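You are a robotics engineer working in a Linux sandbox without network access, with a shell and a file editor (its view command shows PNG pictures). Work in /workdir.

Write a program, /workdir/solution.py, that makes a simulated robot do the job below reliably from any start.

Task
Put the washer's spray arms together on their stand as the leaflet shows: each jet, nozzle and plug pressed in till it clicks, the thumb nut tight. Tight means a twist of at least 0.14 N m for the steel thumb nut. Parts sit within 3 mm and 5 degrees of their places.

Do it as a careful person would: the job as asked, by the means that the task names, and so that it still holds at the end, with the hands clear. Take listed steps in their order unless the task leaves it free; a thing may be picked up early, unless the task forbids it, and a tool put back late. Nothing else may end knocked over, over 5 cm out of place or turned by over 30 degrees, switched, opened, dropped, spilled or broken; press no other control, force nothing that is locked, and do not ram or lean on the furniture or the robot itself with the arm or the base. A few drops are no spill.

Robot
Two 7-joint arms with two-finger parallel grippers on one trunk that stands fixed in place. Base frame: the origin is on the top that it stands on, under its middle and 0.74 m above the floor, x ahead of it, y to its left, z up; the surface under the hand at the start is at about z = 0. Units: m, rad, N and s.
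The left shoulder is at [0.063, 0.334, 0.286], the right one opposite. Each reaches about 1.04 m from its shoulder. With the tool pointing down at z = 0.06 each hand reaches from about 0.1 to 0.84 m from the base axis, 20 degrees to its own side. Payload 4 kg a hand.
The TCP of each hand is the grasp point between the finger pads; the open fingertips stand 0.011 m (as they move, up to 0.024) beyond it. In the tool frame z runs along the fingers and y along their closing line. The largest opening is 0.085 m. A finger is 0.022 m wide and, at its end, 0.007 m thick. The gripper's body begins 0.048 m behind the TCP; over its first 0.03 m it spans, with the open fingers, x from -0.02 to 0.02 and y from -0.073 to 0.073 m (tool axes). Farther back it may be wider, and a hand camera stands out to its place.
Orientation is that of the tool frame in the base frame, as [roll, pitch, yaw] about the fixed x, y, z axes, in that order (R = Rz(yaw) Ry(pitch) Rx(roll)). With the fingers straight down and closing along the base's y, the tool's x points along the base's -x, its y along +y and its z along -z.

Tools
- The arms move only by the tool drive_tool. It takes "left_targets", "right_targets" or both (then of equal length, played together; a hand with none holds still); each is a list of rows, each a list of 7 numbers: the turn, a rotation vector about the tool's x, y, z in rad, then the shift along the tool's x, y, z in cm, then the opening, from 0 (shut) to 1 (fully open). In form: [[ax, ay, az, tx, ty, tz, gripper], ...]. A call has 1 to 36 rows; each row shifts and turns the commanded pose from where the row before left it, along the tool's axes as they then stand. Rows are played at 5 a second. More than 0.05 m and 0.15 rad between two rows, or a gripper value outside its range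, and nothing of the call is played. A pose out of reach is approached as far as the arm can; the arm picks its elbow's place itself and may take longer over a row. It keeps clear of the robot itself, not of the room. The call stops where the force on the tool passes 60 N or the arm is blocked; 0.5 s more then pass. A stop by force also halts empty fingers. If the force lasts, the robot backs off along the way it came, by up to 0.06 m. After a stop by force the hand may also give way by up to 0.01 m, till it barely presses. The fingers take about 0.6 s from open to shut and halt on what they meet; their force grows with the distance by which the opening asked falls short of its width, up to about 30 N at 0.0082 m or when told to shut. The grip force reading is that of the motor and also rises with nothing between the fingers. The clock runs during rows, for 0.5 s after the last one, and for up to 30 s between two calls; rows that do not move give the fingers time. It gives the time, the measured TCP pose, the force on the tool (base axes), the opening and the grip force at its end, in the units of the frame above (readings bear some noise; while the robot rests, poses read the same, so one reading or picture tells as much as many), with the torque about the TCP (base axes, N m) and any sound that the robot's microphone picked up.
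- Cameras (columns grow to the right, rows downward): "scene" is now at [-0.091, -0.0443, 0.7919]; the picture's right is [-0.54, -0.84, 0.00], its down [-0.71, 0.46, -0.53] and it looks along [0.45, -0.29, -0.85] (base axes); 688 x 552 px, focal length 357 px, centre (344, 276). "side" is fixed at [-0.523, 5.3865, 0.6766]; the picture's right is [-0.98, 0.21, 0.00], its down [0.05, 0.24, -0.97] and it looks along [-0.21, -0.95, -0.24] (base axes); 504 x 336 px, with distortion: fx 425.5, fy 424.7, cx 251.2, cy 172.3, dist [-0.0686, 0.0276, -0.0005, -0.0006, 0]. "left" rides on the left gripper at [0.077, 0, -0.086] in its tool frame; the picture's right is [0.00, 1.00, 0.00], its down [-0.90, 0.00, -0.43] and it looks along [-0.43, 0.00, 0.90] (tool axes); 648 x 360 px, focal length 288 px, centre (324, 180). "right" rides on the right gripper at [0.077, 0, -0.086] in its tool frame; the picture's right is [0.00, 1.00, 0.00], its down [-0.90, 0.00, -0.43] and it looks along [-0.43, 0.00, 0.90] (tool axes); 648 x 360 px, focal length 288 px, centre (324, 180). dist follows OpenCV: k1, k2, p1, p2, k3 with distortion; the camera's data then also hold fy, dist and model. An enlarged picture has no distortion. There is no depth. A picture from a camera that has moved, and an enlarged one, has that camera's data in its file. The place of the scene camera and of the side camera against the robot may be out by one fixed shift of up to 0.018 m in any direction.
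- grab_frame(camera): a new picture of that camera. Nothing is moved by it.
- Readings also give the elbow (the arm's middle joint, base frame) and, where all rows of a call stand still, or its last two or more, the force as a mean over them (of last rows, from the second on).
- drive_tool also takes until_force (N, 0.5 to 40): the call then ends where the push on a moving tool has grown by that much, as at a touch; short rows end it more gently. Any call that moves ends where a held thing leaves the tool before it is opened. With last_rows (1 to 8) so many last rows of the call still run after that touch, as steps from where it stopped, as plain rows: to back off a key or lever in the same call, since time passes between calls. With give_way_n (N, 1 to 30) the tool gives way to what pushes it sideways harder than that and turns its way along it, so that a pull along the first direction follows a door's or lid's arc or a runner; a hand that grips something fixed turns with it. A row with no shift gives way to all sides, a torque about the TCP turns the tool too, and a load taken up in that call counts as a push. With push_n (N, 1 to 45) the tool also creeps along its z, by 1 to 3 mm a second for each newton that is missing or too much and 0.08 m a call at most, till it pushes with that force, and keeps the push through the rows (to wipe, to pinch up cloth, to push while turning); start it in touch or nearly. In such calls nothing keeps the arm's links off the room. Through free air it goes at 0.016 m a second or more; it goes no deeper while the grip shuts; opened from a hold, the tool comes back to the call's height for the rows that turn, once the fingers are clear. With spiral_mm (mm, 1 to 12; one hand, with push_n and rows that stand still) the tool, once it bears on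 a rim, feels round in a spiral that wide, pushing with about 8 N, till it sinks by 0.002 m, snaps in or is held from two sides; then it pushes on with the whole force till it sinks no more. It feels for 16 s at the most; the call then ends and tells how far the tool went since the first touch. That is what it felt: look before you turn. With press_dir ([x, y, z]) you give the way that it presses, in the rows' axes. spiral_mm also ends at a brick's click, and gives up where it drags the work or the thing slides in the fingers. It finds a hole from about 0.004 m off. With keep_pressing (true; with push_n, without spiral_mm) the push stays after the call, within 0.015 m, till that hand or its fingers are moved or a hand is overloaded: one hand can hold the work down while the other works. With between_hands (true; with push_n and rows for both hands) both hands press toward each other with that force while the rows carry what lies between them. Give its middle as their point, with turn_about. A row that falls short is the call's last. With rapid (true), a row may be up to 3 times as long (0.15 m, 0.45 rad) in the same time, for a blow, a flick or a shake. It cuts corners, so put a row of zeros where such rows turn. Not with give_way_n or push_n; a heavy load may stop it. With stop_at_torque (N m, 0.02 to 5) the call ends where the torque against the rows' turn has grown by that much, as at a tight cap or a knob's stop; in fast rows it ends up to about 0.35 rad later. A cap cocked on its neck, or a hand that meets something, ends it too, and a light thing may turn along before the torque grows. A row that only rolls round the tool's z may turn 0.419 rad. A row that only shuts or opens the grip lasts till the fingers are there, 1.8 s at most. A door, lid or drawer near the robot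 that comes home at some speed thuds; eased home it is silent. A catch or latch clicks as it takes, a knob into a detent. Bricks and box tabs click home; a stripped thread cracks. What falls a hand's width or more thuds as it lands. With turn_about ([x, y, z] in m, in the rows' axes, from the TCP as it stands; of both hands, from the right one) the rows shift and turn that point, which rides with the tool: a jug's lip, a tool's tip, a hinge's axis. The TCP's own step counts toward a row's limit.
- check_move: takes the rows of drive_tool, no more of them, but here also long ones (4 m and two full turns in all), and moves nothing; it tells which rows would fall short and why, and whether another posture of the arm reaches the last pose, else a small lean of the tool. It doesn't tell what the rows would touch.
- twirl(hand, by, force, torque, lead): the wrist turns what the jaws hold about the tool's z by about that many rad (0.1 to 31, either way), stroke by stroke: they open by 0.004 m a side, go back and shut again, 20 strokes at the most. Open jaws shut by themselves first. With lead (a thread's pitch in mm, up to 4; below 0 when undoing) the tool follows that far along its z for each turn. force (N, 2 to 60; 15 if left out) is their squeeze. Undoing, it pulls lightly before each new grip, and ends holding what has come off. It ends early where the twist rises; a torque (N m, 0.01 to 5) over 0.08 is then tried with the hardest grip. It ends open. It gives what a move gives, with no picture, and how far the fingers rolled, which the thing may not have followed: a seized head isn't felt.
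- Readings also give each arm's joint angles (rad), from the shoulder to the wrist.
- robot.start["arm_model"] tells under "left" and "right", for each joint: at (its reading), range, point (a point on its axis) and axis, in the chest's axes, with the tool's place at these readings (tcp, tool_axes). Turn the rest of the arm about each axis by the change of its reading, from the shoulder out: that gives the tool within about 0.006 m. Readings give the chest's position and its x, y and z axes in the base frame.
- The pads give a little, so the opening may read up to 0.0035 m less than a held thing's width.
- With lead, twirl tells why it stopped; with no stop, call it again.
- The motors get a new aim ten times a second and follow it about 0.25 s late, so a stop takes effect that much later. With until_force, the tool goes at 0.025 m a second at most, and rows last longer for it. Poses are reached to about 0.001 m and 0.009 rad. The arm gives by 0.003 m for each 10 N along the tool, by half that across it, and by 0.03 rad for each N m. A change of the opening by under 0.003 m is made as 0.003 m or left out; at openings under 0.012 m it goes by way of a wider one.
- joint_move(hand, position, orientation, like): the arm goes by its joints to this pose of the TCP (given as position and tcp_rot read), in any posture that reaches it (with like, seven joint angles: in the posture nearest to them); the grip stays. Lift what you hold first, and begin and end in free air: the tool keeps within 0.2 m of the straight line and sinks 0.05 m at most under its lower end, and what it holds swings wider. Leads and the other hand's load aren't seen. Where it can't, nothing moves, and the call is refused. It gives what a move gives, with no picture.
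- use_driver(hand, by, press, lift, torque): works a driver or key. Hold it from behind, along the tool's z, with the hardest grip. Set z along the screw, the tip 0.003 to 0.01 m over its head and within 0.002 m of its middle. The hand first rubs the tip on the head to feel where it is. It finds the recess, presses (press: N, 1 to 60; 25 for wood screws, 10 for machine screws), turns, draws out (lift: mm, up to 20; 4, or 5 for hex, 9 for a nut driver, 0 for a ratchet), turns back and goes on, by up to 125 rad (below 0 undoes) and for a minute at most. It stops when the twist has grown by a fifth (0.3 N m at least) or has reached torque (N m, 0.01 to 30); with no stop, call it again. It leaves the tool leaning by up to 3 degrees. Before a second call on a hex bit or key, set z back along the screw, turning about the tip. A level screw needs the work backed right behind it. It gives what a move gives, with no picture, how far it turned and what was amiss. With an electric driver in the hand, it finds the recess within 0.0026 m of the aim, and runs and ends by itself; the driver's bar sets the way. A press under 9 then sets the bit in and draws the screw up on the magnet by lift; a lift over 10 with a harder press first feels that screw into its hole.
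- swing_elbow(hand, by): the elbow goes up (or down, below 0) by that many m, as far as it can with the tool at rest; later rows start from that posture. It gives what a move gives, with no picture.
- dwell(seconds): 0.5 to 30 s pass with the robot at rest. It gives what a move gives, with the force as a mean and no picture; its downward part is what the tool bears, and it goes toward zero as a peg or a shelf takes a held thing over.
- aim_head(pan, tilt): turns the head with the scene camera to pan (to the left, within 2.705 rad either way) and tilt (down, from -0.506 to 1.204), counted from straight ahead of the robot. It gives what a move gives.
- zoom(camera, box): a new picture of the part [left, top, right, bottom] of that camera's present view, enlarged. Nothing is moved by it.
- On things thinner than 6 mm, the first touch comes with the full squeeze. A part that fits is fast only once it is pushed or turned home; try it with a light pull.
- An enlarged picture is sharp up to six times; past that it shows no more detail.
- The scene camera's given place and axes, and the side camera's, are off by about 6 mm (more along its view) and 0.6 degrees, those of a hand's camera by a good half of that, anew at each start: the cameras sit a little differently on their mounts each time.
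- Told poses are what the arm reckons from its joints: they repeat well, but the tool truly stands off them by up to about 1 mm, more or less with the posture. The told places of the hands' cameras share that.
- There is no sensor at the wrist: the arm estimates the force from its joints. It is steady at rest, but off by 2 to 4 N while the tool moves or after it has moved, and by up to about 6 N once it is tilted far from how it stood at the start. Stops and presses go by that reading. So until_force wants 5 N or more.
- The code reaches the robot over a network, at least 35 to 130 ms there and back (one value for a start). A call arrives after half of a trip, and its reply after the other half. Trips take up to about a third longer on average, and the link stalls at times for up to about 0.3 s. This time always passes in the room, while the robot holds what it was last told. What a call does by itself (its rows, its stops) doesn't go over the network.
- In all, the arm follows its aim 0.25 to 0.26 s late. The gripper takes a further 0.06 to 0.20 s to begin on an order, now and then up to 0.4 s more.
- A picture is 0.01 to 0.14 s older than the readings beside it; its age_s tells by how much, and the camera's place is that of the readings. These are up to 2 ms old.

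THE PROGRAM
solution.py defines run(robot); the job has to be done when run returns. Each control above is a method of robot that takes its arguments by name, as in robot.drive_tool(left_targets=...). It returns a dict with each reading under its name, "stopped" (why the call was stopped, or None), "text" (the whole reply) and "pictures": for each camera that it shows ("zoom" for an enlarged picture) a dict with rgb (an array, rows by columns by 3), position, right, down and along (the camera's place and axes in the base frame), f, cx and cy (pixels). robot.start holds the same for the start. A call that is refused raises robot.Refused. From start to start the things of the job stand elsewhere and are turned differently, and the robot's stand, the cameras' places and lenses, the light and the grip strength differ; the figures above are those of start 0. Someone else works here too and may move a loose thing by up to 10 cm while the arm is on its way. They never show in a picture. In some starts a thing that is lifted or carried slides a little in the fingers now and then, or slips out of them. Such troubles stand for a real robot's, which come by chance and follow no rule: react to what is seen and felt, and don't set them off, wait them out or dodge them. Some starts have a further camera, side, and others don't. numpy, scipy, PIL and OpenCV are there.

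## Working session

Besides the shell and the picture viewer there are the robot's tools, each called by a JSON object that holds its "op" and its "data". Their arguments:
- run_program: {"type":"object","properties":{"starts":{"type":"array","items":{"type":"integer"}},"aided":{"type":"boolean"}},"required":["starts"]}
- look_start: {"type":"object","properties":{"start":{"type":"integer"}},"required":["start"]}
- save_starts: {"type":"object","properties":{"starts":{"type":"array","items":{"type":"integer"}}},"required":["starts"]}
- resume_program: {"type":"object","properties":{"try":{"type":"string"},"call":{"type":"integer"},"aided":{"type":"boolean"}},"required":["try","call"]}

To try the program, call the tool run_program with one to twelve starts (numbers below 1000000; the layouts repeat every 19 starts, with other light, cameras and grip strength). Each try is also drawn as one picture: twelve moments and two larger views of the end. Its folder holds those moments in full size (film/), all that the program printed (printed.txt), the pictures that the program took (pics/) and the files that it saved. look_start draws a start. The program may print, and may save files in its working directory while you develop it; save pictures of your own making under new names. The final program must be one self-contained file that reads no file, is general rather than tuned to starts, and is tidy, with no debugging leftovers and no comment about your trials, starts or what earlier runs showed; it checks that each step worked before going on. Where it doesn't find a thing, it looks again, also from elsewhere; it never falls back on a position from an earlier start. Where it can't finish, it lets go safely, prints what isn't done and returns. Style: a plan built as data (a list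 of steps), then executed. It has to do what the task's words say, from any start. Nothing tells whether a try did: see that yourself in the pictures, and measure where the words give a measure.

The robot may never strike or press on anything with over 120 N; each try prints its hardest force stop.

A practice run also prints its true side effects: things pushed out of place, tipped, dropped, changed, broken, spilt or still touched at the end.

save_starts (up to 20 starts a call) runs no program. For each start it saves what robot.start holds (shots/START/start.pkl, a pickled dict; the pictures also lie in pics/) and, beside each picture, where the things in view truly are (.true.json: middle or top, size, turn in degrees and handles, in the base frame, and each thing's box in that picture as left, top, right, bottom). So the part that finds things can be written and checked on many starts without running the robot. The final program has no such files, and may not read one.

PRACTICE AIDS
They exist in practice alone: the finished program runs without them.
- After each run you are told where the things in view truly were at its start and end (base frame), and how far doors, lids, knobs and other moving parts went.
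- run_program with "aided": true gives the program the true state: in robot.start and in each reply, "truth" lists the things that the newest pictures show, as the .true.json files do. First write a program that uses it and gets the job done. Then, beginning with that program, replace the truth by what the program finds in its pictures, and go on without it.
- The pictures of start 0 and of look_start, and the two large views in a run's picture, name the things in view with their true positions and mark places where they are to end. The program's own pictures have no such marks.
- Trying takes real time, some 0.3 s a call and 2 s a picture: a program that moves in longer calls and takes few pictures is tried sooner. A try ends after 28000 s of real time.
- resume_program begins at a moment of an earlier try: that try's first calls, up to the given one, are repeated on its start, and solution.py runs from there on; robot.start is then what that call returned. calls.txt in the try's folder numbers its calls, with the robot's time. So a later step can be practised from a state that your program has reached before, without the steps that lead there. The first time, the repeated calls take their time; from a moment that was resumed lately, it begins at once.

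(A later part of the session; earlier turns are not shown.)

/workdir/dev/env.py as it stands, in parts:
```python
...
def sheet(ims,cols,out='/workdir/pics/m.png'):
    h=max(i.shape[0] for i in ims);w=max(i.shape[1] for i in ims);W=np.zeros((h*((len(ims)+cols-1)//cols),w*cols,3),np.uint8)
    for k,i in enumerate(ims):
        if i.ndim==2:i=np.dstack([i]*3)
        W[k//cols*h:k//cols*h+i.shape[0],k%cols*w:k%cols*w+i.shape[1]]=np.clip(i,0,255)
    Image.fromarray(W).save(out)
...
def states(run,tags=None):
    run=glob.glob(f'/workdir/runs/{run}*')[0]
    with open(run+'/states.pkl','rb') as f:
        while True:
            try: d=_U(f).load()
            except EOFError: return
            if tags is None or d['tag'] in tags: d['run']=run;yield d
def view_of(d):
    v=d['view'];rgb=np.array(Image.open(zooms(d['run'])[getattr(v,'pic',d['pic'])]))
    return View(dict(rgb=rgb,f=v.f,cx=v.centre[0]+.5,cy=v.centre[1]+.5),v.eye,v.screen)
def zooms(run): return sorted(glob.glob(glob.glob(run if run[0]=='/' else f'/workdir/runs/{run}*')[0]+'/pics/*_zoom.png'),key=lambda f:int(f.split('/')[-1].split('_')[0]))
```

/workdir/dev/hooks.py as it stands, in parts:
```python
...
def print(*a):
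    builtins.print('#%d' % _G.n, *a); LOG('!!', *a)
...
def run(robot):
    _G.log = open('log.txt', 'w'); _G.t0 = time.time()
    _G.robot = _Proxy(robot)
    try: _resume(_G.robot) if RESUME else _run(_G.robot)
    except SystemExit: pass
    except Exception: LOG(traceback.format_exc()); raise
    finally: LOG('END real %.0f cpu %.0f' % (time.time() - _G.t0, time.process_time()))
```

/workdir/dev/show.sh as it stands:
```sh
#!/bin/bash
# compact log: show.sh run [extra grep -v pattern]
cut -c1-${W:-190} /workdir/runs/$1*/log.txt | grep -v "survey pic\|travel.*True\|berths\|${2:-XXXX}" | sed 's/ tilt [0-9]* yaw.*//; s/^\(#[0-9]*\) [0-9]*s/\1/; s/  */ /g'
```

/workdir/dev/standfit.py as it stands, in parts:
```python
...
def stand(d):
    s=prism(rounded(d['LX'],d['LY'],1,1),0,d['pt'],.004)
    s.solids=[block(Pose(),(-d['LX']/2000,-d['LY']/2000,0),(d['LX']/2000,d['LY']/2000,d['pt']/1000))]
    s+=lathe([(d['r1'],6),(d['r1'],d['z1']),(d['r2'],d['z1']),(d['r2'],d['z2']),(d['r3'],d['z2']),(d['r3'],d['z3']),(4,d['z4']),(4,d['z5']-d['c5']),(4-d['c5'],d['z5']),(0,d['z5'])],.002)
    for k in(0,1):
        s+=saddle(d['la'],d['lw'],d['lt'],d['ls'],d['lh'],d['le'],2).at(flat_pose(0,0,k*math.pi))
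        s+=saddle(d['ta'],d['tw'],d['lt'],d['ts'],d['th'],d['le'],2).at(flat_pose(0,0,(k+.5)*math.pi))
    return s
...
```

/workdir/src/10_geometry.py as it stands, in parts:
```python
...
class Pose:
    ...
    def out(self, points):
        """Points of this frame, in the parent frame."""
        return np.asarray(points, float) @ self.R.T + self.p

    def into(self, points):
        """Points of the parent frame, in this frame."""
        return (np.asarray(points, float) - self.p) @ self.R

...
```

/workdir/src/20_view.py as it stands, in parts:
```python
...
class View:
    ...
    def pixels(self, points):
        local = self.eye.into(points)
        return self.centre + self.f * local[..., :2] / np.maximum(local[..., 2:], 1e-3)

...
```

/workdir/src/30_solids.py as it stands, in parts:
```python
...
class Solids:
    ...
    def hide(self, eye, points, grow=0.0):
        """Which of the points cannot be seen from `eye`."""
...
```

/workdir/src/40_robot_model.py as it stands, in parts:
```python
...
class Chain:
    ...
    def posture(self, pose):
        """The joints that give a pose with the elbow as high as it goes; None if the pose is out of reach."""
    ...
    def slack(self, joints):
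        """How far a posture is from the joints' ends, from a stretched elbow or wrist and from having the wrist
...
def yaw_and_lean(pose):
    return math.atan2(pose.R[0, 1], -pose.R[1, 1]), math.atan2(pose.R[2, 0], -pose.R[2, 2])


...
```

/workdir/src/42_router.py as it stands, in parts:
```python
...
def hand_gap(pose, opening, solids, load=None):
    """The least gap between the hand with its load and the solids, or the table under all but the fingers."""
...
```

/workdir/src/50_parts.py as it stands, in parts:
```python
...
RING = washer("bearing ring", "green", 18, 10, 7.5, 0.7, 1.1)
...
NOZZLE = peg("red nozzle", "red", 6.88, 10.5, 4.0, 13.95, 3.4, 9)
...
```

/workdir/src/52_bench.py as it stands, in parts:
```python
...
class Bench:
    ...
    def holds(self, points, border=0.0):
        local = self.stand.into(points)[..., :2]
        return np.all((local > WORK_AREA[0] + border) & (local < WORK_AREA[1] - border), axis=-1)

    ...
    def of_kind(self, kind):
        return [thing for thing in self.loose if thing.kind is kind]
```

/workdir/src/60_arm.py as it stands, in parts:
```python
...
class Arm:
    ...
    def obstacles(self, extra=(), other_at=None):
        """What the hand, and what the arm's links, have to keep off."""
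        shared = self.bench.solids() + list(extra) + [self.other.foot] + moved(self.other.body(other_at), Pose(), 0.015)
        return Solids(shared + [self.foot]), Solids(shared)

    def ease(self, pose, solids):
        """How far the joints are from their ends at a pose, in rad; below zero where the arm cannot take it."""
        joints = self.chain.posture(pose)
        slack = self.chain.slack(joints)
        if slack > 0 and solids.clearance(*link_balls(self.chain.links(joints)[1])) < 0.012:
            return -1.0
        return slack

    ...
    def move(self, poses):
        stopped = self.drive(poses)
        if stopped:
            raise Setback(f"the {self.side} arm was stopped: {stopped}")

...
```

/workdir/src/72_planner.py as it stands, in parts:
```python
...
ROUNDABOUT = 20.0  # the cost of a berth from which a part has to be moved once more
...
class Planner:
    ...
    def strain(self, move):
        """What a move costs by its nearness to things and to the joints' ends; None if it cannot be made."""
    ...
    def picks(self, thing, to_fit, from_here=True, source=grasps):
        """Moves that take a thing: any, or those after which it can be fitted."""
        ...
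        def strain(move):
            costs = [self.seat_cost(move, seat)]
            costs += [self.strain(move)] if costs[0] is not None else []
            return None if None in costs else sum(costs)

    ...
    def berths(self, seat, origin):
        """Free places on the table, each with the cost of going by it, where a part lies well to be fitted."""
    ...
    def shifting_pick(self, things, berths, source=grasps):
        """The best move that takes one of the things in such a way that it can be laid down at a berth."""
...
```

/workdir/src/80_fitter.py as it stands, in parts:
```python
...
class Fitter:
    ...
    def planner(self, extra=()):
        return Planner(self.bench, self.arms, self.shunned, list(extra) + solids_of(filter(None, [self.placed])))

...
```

```bash
cd /workdir && cat src/40_robot_model.py | grep -v '^$'; grep -n "survey pic\|travel\|search\|berths" runs/038_start4/log.txt | awk -F'[# ]' '$2>66 && $2<80' | cut -c1-160; W=200 dev/show.sh 038_start5 "seat pic\|hold pic\|feel short" | awk -F'[# ]' '($2>925 && $2<1030)' | cut -c1-200
```

```text
# ---------------------------------------------------------------- the robot's shape and kinematics
WIDEST = 0.085
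PAD_HALF_WIDTH, PAD_THICKNESS, PAD_LENGTH = 0.011, 0.007, 0.0375
LINK_RADII = (0.056, 0.052, 0.048)
JOINT_STIFFNESS = np.array([1100.0] * 4 + [500.0] * 3)
TOOL_GIVE = np.diag([0.00015, 0.00015, 0.0003])
def fingertip(opening):
    """How far the fingertips stand beyond the TCP."""
    return math.sqrt(0.05715 ** 2 - (opening / 2 - 0.0057) ** 2) - 0.0328
def finger_solids(opening):
    tip, inner, tool = fingertip(opening), opening / 2, Pose()
    solids = []
    for side in (1, -1):
        solids += [block(tool, (-PAD_HALF_WIDTH, side * inner, tip - PAD_LENGTH),
                         (PAD_HALF_WIDTH, side * (inner + PAD_THICKNESS), tip)),
                   block(tool, (-0.0085, side * (inner + PAD_THICKNESS), tip - PAD_LENGTH),
                         (0.0085, side * (inner + 0.0135), tip - 0.0065))]
    return solids
def palm_solids(opening):
    """The heel of the hand, its palm and the finger links, in the tool's frame."""
    tip, inner, tool = fingertip(opening), opening / 2, Pose()
    solids = [block(tool, (-0.019, -0.02, -0.062), (0.019, 0.02, -0.046)),
              block(tool, (-0.019, -0.04, -0.1), (0.019, 0.04, -0.062))]
    for side in (1, -1):
        hinge, knee = (0.0, side * (inner + 0.008), tip - 0.043), (0.0, side * (inner + 0.025), tip - 0.052)
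        knuckle = (0.0, side * (0.057 + 0.11 * opening), -0.062 - 0.25 * opening)
        for a, b, half_width in ((hinge, knee, 0.0135), (knee, knuckle, 0.0135),
                                 (knuckle, (0.0, side * 0.03, -0.088), 0.008),
                                 (hinge, (0.0, side * 0.0127, -0.083), 0.0195)):
            length = np.linalg.norm(np.subtract(b, a))
            along = unit(np.subtract(b, a))
            frame = Pose(a, np.column_stack([(1.0, 0.0, 0.0), np.cross(along, (1.0, 0.0, 0.0)), along]))
            solids.append(block(frame, (-half_width, -0.006, -0.005), (half_width, 0.006, length + 0.005)))
    return solids
def wrist_solids():
    """The gripper's body, and the cameras and the box that stand out from it, in the tool's frame."""
    tool = Pose()
    return [drum(tool, 0.039, -0.2, -0.098),
            block(tool, (-0.056, -0.019, -0.118), (-0.031, 0.019, -0.08)),
            block(CAMERA_MOUNT, (-0.015, -0.014, -0.027), (0.015, 0.014, -0.001)),
            rod((0.037, 0.0, -0.118), (0.07, 0.0, -0.103), 0.007),
            block(tool, (0.036, -0.046, -0.166), (0.081, 0.046, -0.134))]
@functools.lru_cache(maxsize=None)
def hand_balls(opening_mm):
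    """The hand as clusters of (points, radius) in the tool's frame: fingers, heel, palm and wrist."""
    opening = opening_mm / 1000
    heel, *palm = palm_solids(opening)
    return [(np.vstack([surface(solid, spacing) for solid in solids]), radius)
            for solids, spacing, radius in ((finger_solids(opening), 0.0075, 0.0), ([heel], 0.007, 0.002),
                                            (palm, 0.014, 0.002), (wrist_solids(), 0.018, 0.004))]
class Chain:
    """The kinematics of one arm."""
    def __init__(self, model, chest):
        self.axes = unit(model["axis"]) @ chest.R.T
        self.points = chest.out(model["point"])
        self.zero = np.array(model["at"])
        self.limits = np.array(model["range"])
        self.tool = chest * Pose(model["tcp"], Rotation.from_matrix(np.transpose(model["tool_axes"])).as_matrix())
        self.sense = np.sign(self.axes[0, 2])
        self.shoulder = np.array([*self.points[0, :2], self.points[1, 2]])
        self.upper, self.fore, self.hand = np.linalg.norm(
            np.diff([self.points[1], self.points[3], self.points[5], self.tool.p], axis=0), axis=1)
    def forward(self, joints):
        """The tool's pose, the elbow and the wrist."""
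        R, shift, points = np.eye(3), np.zeros(3), []
        for axis, point, angle in zip(self.axes, self.points, joints - self.zero):
            points.append(shift + R @ point)
            R = R @ turn(axis * angle)
            shift = points[-1] - R @ point
        return Pose(shift, R) * self.tool, points[3], points[5]
    def posture(self, pose):
        """The joints that give a pose with the elbow as high as it goes; None if the pose is out of reach."""
        x, y, z = pose.p - self.hand * pose.R[:, 2] - self.shoulder
        cosine = (x * x + y * y + z * z - self.upper ** 2 - self.fore ** 2) / (2 * self.upper * self.fore)
        if abs(cosine) >= 1:
            return None
        bend, bearing = math.acos(cosine), math.atan2(y, x)
        pitch = math.atan2(math.hypot(x, y), z) - math.atan2(self.fore * math.sin(bend), self.upper + self.fore * cosine)
        wrist = (about_z(bearing) @ about_y(pitch + bend)).T @ pose.R * (-1, -1, 1)
        twist, roll = math.atan2(wrist[1, 2], wrist[0, 2]), math.atan2(wrist[2, 1], -wrist[2, 0])
        wrist_bend = math.atan2(math.hypot(wrist[0, 2], wrist[1, 2]), wrist[2, 2])
        return np.array([self.sense * bearing, pitch, 0.0, bend, -self.sense * twist, wrist_bend, -self.sense * roll])
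    def slack(self, joints):
        """How far a posture is from the joints' ends, from a stretched elbow or wrist and from having the wrist
        over or behind the shoulder, in rad."""
        if joints is None:
            return -1.0
        outreach = self.upper * math.sin(joints[1]) + self.fore * math.sin(joints[1] + joints[3])
        return min(*(self.limits[:, 1] - np.abs(joints)), joints[3] - 0.25, joints[5] - 0.3,
                   5 * (outreach - 0.14), 2.2 - abs(joints[0]))
    def give(self, joints, point):
        """How far a point of the tool yields to a force, as a matrix in m for each N."""
        tool = self.forward(joints)[0]
        levers = 1000 * np.array([self.forward(joints + step)[0].out(point) - tool.out(point) for step in np.eye(7) / 1000])
        return levers.T @ (levers / JOINT_STIFFNESS[:, None]) + tool.R @ TOOL_GIVE @ tool.R.T
    def links(self, joints):
        """The tool's pose; and upper arm, forearm and wrist as (from, to, radius)."""
        tool, elbow, wrist = self.forward(joints)
        return tool, list(zip((self.shoulder, elbow, wrist), (elbow, wrist, tool.out((0.0, 0.0, -0.2))), LINK_RADII))
def link_balls(links):
    steps = np.linspace(0.0, 1.0, 9)[:, None]
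    return (np.vstack([a + steps * (b - a) for a, b, _ in links]),
            np.repeat([radius for _, _, radius in links], len(steps)))
def yaw_and_lean(pose):
    return math.atan2(pose.R[0, 1], -pose.R[1, 1]), math.atan2(pose.R[2, 0], -pose.R[2, 2])
def straight(start, goal, step=0.045, angle=0.14):
    """Poses along the straight way to a goal."""
    shift, rotation = goal.p - start.p, turn_of(start.R.T @ goal.R)
    count = max(1, math.ceil(np.linalg.norm(shift) / step), math.ceil(np.linalg.norm(rotation) / angle))
    return [Pose(start.p + shift * k / count, start.R @ turn(rotation * k / count)) for k in range(1, count + 1)]
56:#72 227s  travel left True [564.9 305.1  61.3] yaw 90 lean -39 1.4s
57:#74 227s   survey pic 23 0.5s loose 18 boards 2 []
58:#74 227s  berths 26 10.0s
60:#74 227s  berths 26 9.9s
61:#74 227s  search bearing ring 2 None
62:#75 263s  travel left True [379.8 279.6 316.6] yaw 113 lean 15 0.1s
63:#77 263s   survey pic 25 4.2s loose 18 boards 2 
64:#77 263s   survey pic 25 2.6s loose 18 boards 2 
65:#78 282s  travel left True [ 303.8 -203.6  316.6] yaw -157 lean 15 0.2s
#929 gripped red nozzle (0.78,) cost 0.50 w 13.9
#941 bear left 0.8:0 1.9:0 1.9:1 2.1:3 2.8:5
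#942 sound -4.592282312451775 [ 8.2 -0.6 3.5]
#951 bear left 0.3:1 0.4:2 2.2:4 3.5:4(1.0,-0.3) 4.9:6(1.6,-0.3) 5.0:9(1.8,-0.3) 5.0:11(1.6,-0.3) 5.1:13(1.5,-0.3)
#952 stuck False
#952 lowered height None
#953 !! fit the red nozzle: the red nozzle does not go in
#962 laid down [ 90. 200. 6.9]
#972 gripped red nozzle (0.9,) cost 0.00 w 13.7
#987 bear left 1.0:1 1.0:2 1.3:4
#988 sound -4.416469022615247 [ 3.2 -3.1 2. ]
#999 bear left 0.2:0 0.8:1 1.7:2 2.9:3 3.3:5 3.8:6 5.0:8 5.8:10 6.1:11 6.3:14
#1000 stuck True
#1000 lowered height 4.2
#1007 seated pic 113 sup 0.87 seen 0.80 size -0.8 height 5.0 tilt 0.9 
#1020 >> drive_tool {} ['heard: snap']
#1020 bear left 1.3:0 2.2:0 2.4:0 3.8:0 4.1:1 4.2:3 4.5:4 4.8:6 5.1:9 5.6:11 9.0:8(1.4,0.8) 12.0:8(3.8,0.3)
#1020 felt -4.1
#1021 STEP fit the red nozzle (-106, 0, 96) real 1945 cpu 379
#1021 search red nozzle 2 None
```

```bash
cd /workdir && grep "nozzle" runs/038_start5/log.txt | awk -F'[# ]' '($2<120)' | cut -c1-160; cat > /tmp/a.py <<'E'
exec(open('dev/env.py').read())
from collections import Counter
def why(P,move):
    arm,(fh,fl)=move.arm,P.obstacles[move.arm]
    if arm.chain.slack(arm.chain.posture(move.pose))<.06: return 'reach'
    if arm.ease(move.pose,fl)<.06: return 'links'
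    if hand_gap(move.pose,move.opening,fh)<.0003: return 'hand'
    if arm.ease(move.hover,fl)<.06: return 'hover reach'
    if len(move.watch) and fh.hide(move.hover.out(arm.mount.p),move.watch).any(): return 'hidden'
    return 'ok' if P.strain(move) is not None else 'hover gap'
if __name__=='__main__':
  d=[d for d in states('038_start5',('step',))][-1];f=d['fitter'];P=f.planner()
  for t in f.bench.of_kind(NOZZLE):
    print(t.middle,t.axis,t.merit,[a.chain.shoulder for a in f.arms])
    print(Counter((m.arm.side,why(P,m)) for m in P.picks(t,False)))
  S=[d for d in states('038_start4',('survey',)) if d['n']==74][0]
  f=[d for d in states('038_start4',('step',))][-1]['fitter']
  print([t.middle for t in f.bench.of_kind(RING)], S['focus'].middle)
  b=[d for d in states('038_start4',('survey',)) if d['n']==77][0]['bench']
  f.bench.loose=b.loose;P=f.planner()
  for t in f.bench.of_kind(RING):
    print(t.middle,b.stand.into(t.middle))
    print(Counter((m.arm.side,why(P,m)) for m in P.picks(t,False)))
E
python3 /tmp/a.py; python3 - <<'E'
exec(open('/workdir/dev/env.py').read())
z=zooms('038_start4')
sheet([np.array(Image.open(z[i])) for i in (23,24,25)]+[cv2.resize(np.array(Image.open('/workdir/runs/038_start5/film.png'))[600:,:640,:3],(576,360))],2)
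E
```

```text
#28 102s found [('arm', ['0.79']), ('arm', ['0.74']), ('ring', ['0.86']), ('sleeve', ['0.70']), ('bush', ['0.83']), ('nut', ['0.57']), ('plug', ['0.89', '0.77']
#68 229s STEP keep the red nozzle within reach  real 308 cpu 96
[ 0.046 -0.427  0.007] [0.916 0.402 0.   ] 0.8781433853170106 [array([0.06 , 0.33 , 0.286]), array([ 0.06 , -0.33 ,  0.286])]
Counter({('right', 'reach'): 308, ('left', 'reach'): 216, ('left', 'links'): 84, ('left', 'hand'): 24, ('right', 'hand'): 12, ('right', 'ok'): 4})
[array([0.565, 0.298, 0.005])] [0.565 0.298 0.005]
[0.647 0.276 0.005] [0.373 0.325 0.005]
Counter({('right', 'reach'): 596, ('left', 'links'): 394, ('left', 'reach'): 230, ('right', 'links'): 108, ('left', 'hand'): 96, ('right', 'hand'): 16})
```

View /workdir/pics/m.png

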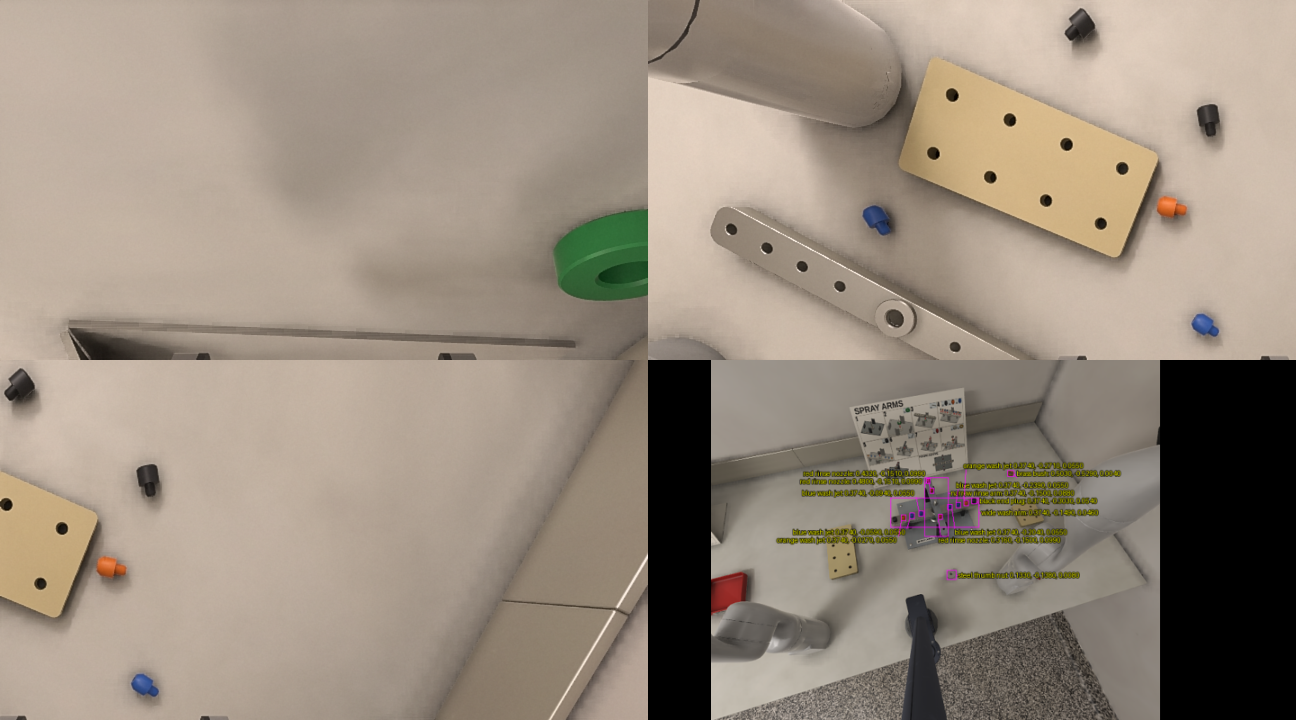

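```bash
cd /workdir && cat > /tmp/b.py <<'E'
exec(open('/tmp/a.py').read().split("if __name__")[0])
d=[d for d in states('038_start5',('step',))][-1];f=d['fitter'];P=f.planner();seat=d['seat']
t=f.bench.of_kind(NOZZLE)[0]
for m in P.picks(t,False):
    if why(P,m)=='ok': print(m.arm.side,np.degrees(yaw_and_lean(m.pose)),m.grasp.width,m.cost,P.strain(m),m.arm.chain.posture(m.pose))
B=P.berths(seat,t.middle);print(len(B),sum(c<ROUNDABOUT for c,_ in B))
m=P.shifting_pick([t],B);print(m and (m.arm.side,m.cost))
f=[d for d in states('038_start4',('step',))][-1]['fitter']
b=[d for d in states('038_start4',('survey',)) if d['n']==77][0]['bench']
f.bench.loose=b.loose;P=f.planner();t=f.bench.of_kind(RING)[0]
T={}
for m in P.picks(t,False):
    if m.arm.side=='left':
        y,l=yaw_and_lean(m.pose);T.setdefault(round(l,2),{}).setdefault(round(math.degrees(y))%360,why(P,m)[0])
for l in sorted(T): print('%5.2f'%l,''.join(T[l][y] for y in sorted(T[l])))
print(f.bench.leaflet.p,f.bench.leaflet.yaw)
# wall edges
S=[d for d in states('038_start4',('survey',))]
ims=[]
for d in S:
    v=view_of(d);px=v.pixels(f.bench.stand.out([(0.41,y,0) for y in np.linspace(-.6,.6,120)]))
    if v.holds(px).sum()>15:
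        im=np.clip(v.rgb*1.3,0,255).astype(np.uint8)
        for x,z,c in ((.41,0,(255,0,255)),(.41,.1,(0,255,0)),(.42,.1,(0,255,255))):
            px=v.pixels(f.bench.stand.out([(x,y,z) for y in np.linspace(-.6,.6,120)]))
            for u,w in px[v.holds(px)]: cv2.circle(im,(round(u),round(w)),1,c,-1)
        ims.append(im)
print(len(ims));sheet(ims[::max(1,len(ims)//4)][:4],2)
E
python3 /tmp/b.py; W=200 dev/show.sh 038_start5 "seat pic\|hold pic\|feel short" | awk -F'[# ]' '($2>1021)' | cut -c1-200 | head -20
```

```text
right [-66.283 -38.961] 0.022949999999999998 2.008716557913929 0.7373581362363394 [-1.352  0.791  0.     2.376  0.202  0.655 -0.008]
right [-66.283 -38.961] 0.022949999999999998 2.308716557913929 1.2323664380449453 [-1.352  0.791  0.     2.376  0.202  0.655 -0.008]
right [-66.283 -38.961] 0.022949999999999998 2.308716557913929 0.7364209963692611 [-1.352  0.791  0.     2.376  0.202  0.655 -0.008]
right [-66.283 -38.961] 0.022949999999999998 2.6087165579139286 1.2312692662547648 [-1.352  0.791  0.     2.376  0.202  0.655 -0.008]
492 91
None
-0.68 rrrrllllhhhhhllllllllrrr
-0.50 rrllllllhhrrrrllllllllrr
-0.25 lllllllllhhhhlllllllllll
 0.00 llllllllllllrlllllllllll
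 0.25 hllllllllllrrllllllllhhh
 0.50 rrllllllllrrrrllllllhhrr
 0.65 rllllllllrrrrrrrllllhhhh
 0.80 rlllllllrrrrrrrrlllhhhhr
 1.00 rrrllllrrrrrrrrrrllhhhrr
[0.172 0.06  0.   ] -0.12397957723322187
14
#1196 !! fit the red nozzle: there is no way to take the red nozzle
#1196 !! fit the red nozzle: there is no way to take the red nozzle
#1196 !! fit the red nozzle: there is no way to take the red nozzle
#1196 !! fit the red nozzle: there is no way to take the red nozzle
#1196 !! fit the red nozzle: there is no way to take the red nozzle
#1196 !! fit the red nozzle: there is no way to take the red nozzle
#1196 !! fit the red nozzle: there is no way to take the red nozzle
#1196 !! fit the red nozzle: there is no way to take the red nozzle
#1196 !! fit the red nozzle: there is no way to take the red nozzle
#1196 !! fit the red nozzle: there is no way to take the red nozzle
#1196 !! fit the red nozzle: there is no way to take the red nozzle
#1196 !! fit the red nozzle: there is no way to take the red nozzle
#1196 STEP take the hands away real 2787 cpu 834
#1198 !! Not done: fit the red nozzle; fit the brass bush; fit the thumb nut
#1198 END real 2807 cpu 834
```

View /workdir/pics/m.png

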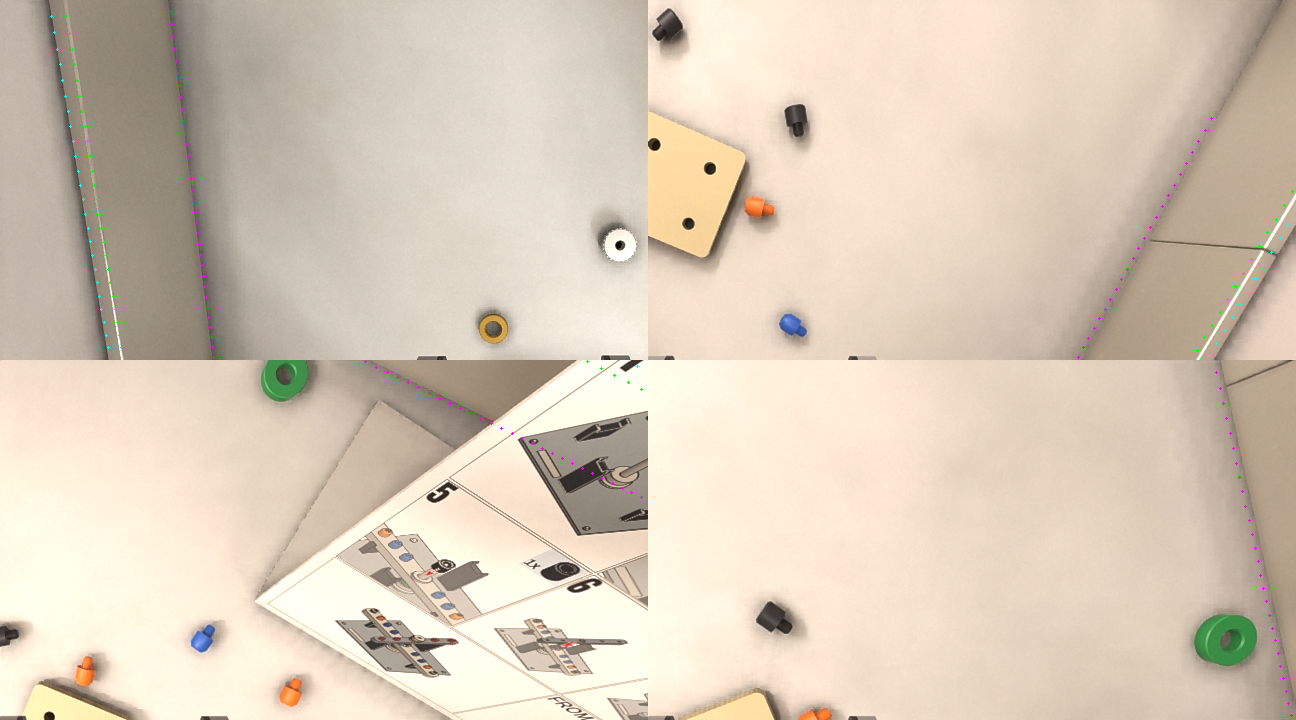

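```bash
cd /workdir && cat src/30_solids.py src/10_geometry.py | grep -v '^$'; cat > /tmp/c.py <<'E'
exec(open('dev/env.py').read())
import cProfile,pstats
D=[d for d in states('038_start5',('step',))]
d=D[-1];f=d['fitter'];P=f.planner();seat=d['seat'];t=f.bench.of_kind(NOZZLE)[0]
cProfile.run('P.berths(seat,t.middle)','/tmp/p');pstats.Stats('/tmp/p').sort_stats('cumtime').print_stats(22)
E
python3 /tmp/c.py | cut -c1-130 | tail -28
```

```text
# ---------------------------------------------------------------- solids
Solid = namedtuple("Solid", "pose half is_round margin")
def block(frame, low, high, margin=0.0):
    """A box between two corners of a frame."""
    low, high = np.array(low, float), np.array(high, float)
    return Solid(Pose(frame.out((low + high) / 2), frame.R), np.abs(high - low) / 2, False, margin)
def drum(frame, radius, bottom, top, margin=0.0):
    """A cylinder round a frame's z."""
    centre = frame.out((0.0, 0.0, (bottom + top) / 2))
    return Solid(Pose(centre, frame.R), np.array([radius, radius, (top - bottom) / 2]), True, margin)
def rod(a, b, radius, margin=0.0):
    a, b = np.array(a, float), np.array(b, float)
    return drum(axis_pose(a, b - a), radius, 0.0, np.linalg.norm(b - a), margin)
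def moved(solids, frame, margin=0.0):
    return [solid._replace(pose=frame * solid.pose, margin=solid.margin + margin) for solid in solids]
def corners(solid):
    """Points whose convex hull is the solid."""
    if solid.is_round:
        rim = [(math.cos(a), math.sin(a)) for a in np.arange(16) * math.pi / 8]
    else:
        rim = list(itertools.product((-1, 1), repeat=2))
    return solid.pose.out(np.array([(x, y, z) for x, y in rim for z in (-1, 1)]) * solid.half)
def surface(solid, spacing):
    """Points spread over the surface of a solid."""
    ticks = [np.linspace(-h, h, max(2, math.ceil(2 * h / spacing) + 1)) for h in solid.half]
    if solid.is_round:
        radius = solid.half[0]
        angles = np.linspace(0, 2 * math.pi, max(8, math.ceil(2 * math.pi * radius / spacing)), endpoint=False)
        points = [(radius * math.cos(a), radius * math.sin(a), z) for a in angles for z in ticks[2]]
        points += [(0.0, 0.0, ticks[2][0]), (0.0, 0.0, ticks[2][-1])]
    else:
        points = np.stack(np.meshgrid(*ticks), -1).reshape(-1, 3)
        points = points[np.isclose(np.abs(points), solid.half).any(1)]
    return solid.pose.out(points)
class Solids:
    """A set of solids, to measure distances to and to test lines of sight against."""
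    def __init__(self, solids):
        self.members = list(solids)
        self.origins = np.array([s.pose.p for s in solids]).reshape(-1, 3)
        self.axes = np.array([s.pose.R for s in solids]).reshape(-1, 3, 3)
        self.halves = np.array([s.half for s in solids]).reshape(-1, 3)
        self.is_round = np.array([s.is_round for s in solids], bool)
        self.margins = np.array([s.margin for s in solids])
    def distances(self, points, which=slice(None)):
        """Solids by points: the distance between them, less the solid's margin."""
        local = (points[None] - self.origins[which, None]) @ self.axes[which]
        over = np.abs(local) - self.halves[which, None]
        is_round = self.is_round[which]
        radial = np.hypot(local[is_round, :, 0], local[is_round, :, 1]) - self.halves[which][is_round, :1]
        over[is_round, :, 0], over[is_round, :, 1] = radial, -1.0
        outside = np.maximum(over, 0.0)
        depth = np.minimum(np.maximum(np.maximum(over[..., 0], over[..., 1]), over[..., 2]), 0.0)
        return np.sqrt(np.einsum("ijk,ijk->ij", outside, outside)) + depth - self.margins[which, None]
    def clearance(self, points, radii=0.0, enough=0.03):
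        """The least gap between balls and the solids; no more than `enough` is told."""
        middle = (points.min(0) + points.max(0)) / 2
        reach = (np.linalg.norm(points - middle, axis=1) + radii).max()
        near = self.distances(middle[None])[:, 0] < reach + enough
        return min(enough, (self.distances(points, near) - radii).min()) if near.any() else enough
    def hide(self, eye, points, grow=0.0):
        """Which of the points cannot be seen from `eye`."""
        rays = np.reshape(points, (-1, 3)) - eye
        hidden = np.zeros(len(rays), bool)
        offsets, sizes = self.origins - eye, np.linalg.norm(self.halves, axis=1) + abs(grow)
        shares = np.clip(offsets @ rays.T / np.sum(rays * rays, 1), 0.0, 1.0)
        misses = np.sum(offsets * offsets, 1)[:, None] - shares * (2 * offsets @ rays.T - shares * np.sum(rays * rays, 1))
        for index in np.flatnonzero((misses < sizes[:, None] ** 2).any(1)):
            axes, half = self.axes[index], self.halves[index] + grow
            start, ray = -offsets[index] @ axes, rays @ axes + 1e-12
            first, second = (-half - start) / ray, (half - start) / ray
            enter, leave = np.minimum(first, second), np.maximum(first, second)
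            if self.is_round[index]:
                a, b = ray[:, 0] ** 2 + ray[:, 1] ** 2, ray[:, :2] @ start[:2]
                square = b * b - a * (start[:2] @ start[:2] - half[0] ** 2)
                root = np.sign(square) * np.sqrt(np.abs(square))
                enter[:, :2], leave[:, :2] = ((-b - root) / a)[:, None], ((-b + root) / a)[:, None]
            enter = np.maximum(np.maximum(enter[:, 0], enter[:, 1]), np.maximum(enter[:, 2], 0.0))
            hidden |= enter < np.minimum(np.minimum(leave[:, 0], leave[:, 1]), np.minimum(leave[:, 2], 1.0))
        return hidden.reshape(np.shape(points)[:-1])
# ---------------------------------------------------------------- geometry
UP, LEVEL = np.array([0.0, 0.0, 1.0]), np.array([1.0, 1.0, 0.0])
TOOL_DOWN = np.diag([-1.0, 1.0, -1.0])
def unit(v):
    v = np.asarray(v, float)
    return v / (np.linalg.norm(v, axis=-1, keepdims=True) + 1e-12)
def cross(a, b):
    return np.array([a[1] * b[2] - a[2] * b[1], a[2] * b[0] - a[0] * b[2], a[0] * b[1] - a[1] * b[0]])
def angle_between(a, b):
    normal = cross(a, b)
    return math.atan2(math.sqrt(normal @ normal), a @ b)
def wrap(angle, period=2 * math.pi):
    return (angle + period / 2) % period - period / 2
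def heading(angle):
    return np.array([math.cos(angle), math.sin(angle), 0.0])
def turn(vector):
    """The rotation matrix of a rotation vector."""
    return cv2.Rodrigues(np.asarray(vector, float))[0]
def turn_of(matrix):
    """The rotation vector of a rotation matrix."""
    skew = np.array([matrix[2, 1] - matrix[1, 2], matrix[0, 2] - matrix[2, 0], matrix[1, 0] - matrix[0, 1]]) / 2
    sine, cosine = math.sqrt(skew @ skew), (matrix[0, 0] + matrix[1, 1] + matrix[2, 2] - 1) / 2
    if cosine < -0.99:
        return Rotation.from_matrix(matrix).as_rotvec()
    return skew * (math.atan2(sine, cosine) / sine) if sine > 1e-9 else skew
def about_z(angle):
    c, s = math.cos(angle), math.sin(angle)
    return np.array([[c, -s, 0.0], [s, c, 0.0], [0.0, 0.0, 1.0]])
def about_y(angle):
    c, s = math.cos(angle), math.sin(angle)
    return np.array([[c, 0.0, s], [0.0, 1.0, 0.0], [-s, 0.0, c]])
def tool_axes(yaw, lean=0.0):
    """Fingers down, the camera on the side `yaw`; a positive lean lifts the camera's side."""
    return about_z(yaw + math.pi) @ TOOL_DOWN @ about_y(lean)
class Pose:
    """A frame: its origin p and its axes, the columns of R."""
    def __init__(self, p=(0.0, 0.0, 0.0), R=None):
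        self.p = np.array(p, float)
        self.R = np.eye(3) if R is None else R
    def __mul__(self, other):
        return Pose(self.p + self.R @ other.p, self.R @ other.R)
    def inverse(self):
        return Pose(-self.R.T @ self.p, self.R.T)
    def out(self, points):
        """Points of this frame, in the parent frame."""
        return np.asarray(points, float) @ self.R.T + self.p
    def into(self, points):
        """Points of the parent frame, in this frame."""
        return (np.asarray(points, float) - self.p) @ self.R
    def shifted(self, shift):
        return Pose(self.p + shift, self.R)
    def raised(self, height):
        return self.shifted(height * UP)
    def at_height(self, z):
        return self.raised(z - self.p[2])
    def apart(self, other):
        """The distance and the angle between two poses."""
        return np.linalg.norm(other.p - self.p), np.linalg.norm(turn_of(self.R.T @ other.R))
    def is_near(self, other, distance, angle):
        return all(np.less(self.apart(other), (distance, angle)))
    @property
    def yaw(self):
        return math.atan2(self.R[1, 0], self.R[0, 0])
def flat_pose(x, y, yaw=0.0, z=0.0):
    return Pose((x, y, z), about_z(yaw))
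def axis_pose(origin, axis):
    """A frame whose z runs along `axis`, and whose y is level."""
    z = unit(axis)
    y = unit(cross(UP, z)) if abs(z[2]) < 0.9999 else np.array([0.0, 1.0, 0.0])
    return Pose(origin, np.column_stack([cross(y, z), y, z]))
   Ordered by: cumulative time
   List reduced from 230 to 22 due to restriction <22>

   ncalls  tottime  percall  cumtime  percall filename:lineno(function)
        1    0.000    0.000   10.454   10.454 {built-in method builtins.exec}
        1    0.000    0.000   10.454   10.454 <string>:1(<module>)
        1    0.010    0.010   10.454   10.454 /workdir/src/72_planner.py:142(berths)
      492    0.011    0.000   10.269    0.021 /workdir/src/72_planner.py:133(direct_pick)
  498/492    0.002    0.000    7.082    0.014 /workdir/src/72_planner.py:65(best)
  498/492    0.001    0.000    7.080    0.014 {built-in method builtins.next}
  595/583    0.022    0.000    7.079    0.012 /workdir/src/72_planner.py:54(ranked)
    10867    0.029    0.000    7.044    0.001 /workdir/src/72_planner.py:135(strain)
    10874    0.033    0.000    6.985    0.001 /workdir/src/72_planner.py:37(strain)
    11413    0.046    0.000    4.287    0.000 /workdir/src/60_arm.py:128(ease)
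    13470    0.315    0.000    3.402    0.000 /workdir/src/30_solids.py:72(clearance)
    12300    0.073    0.000    3.177    0.000 /workdir/src/72_planner.py:118(picks)
    49200    0.252    0.000    2.976    0.000 /workdir/src/62_grasps.py:43(lying_grasps)
     2350    0.036    0.000    2.479    0.001 /workdir/src/42_router.py:6(hand_gap)
    23352    2.125    0.000    2.375    0.000 /workdir/src/30_solids.py:61(distances)
     4125    0.024    0.000    2.135    0.001 /workdir/src/40_robot_model.py:115(links)
     4125    0.591    0.000    2.082    0.001 /workdir/src/40_robot_model.py:78(forward)
    48708    0.613    0.000    1.447    0.000 /workdir/src/62_grasps.py:13(pinch)
    30003    0.063    0.000    1.410    0.000 /workdir/src/10_geometry.py:29(turn)
    30003    1.321    0.000    1.321    0.000 {Rodrigues}
   125200    0.604    0.000    0.737    0.000 /workdir/src/10_geometry.py:65(__mul__)
    48708    0.222    0.000    0.555    0.000 /workdir/src/10_geometry.py:53(tool_axes)
```

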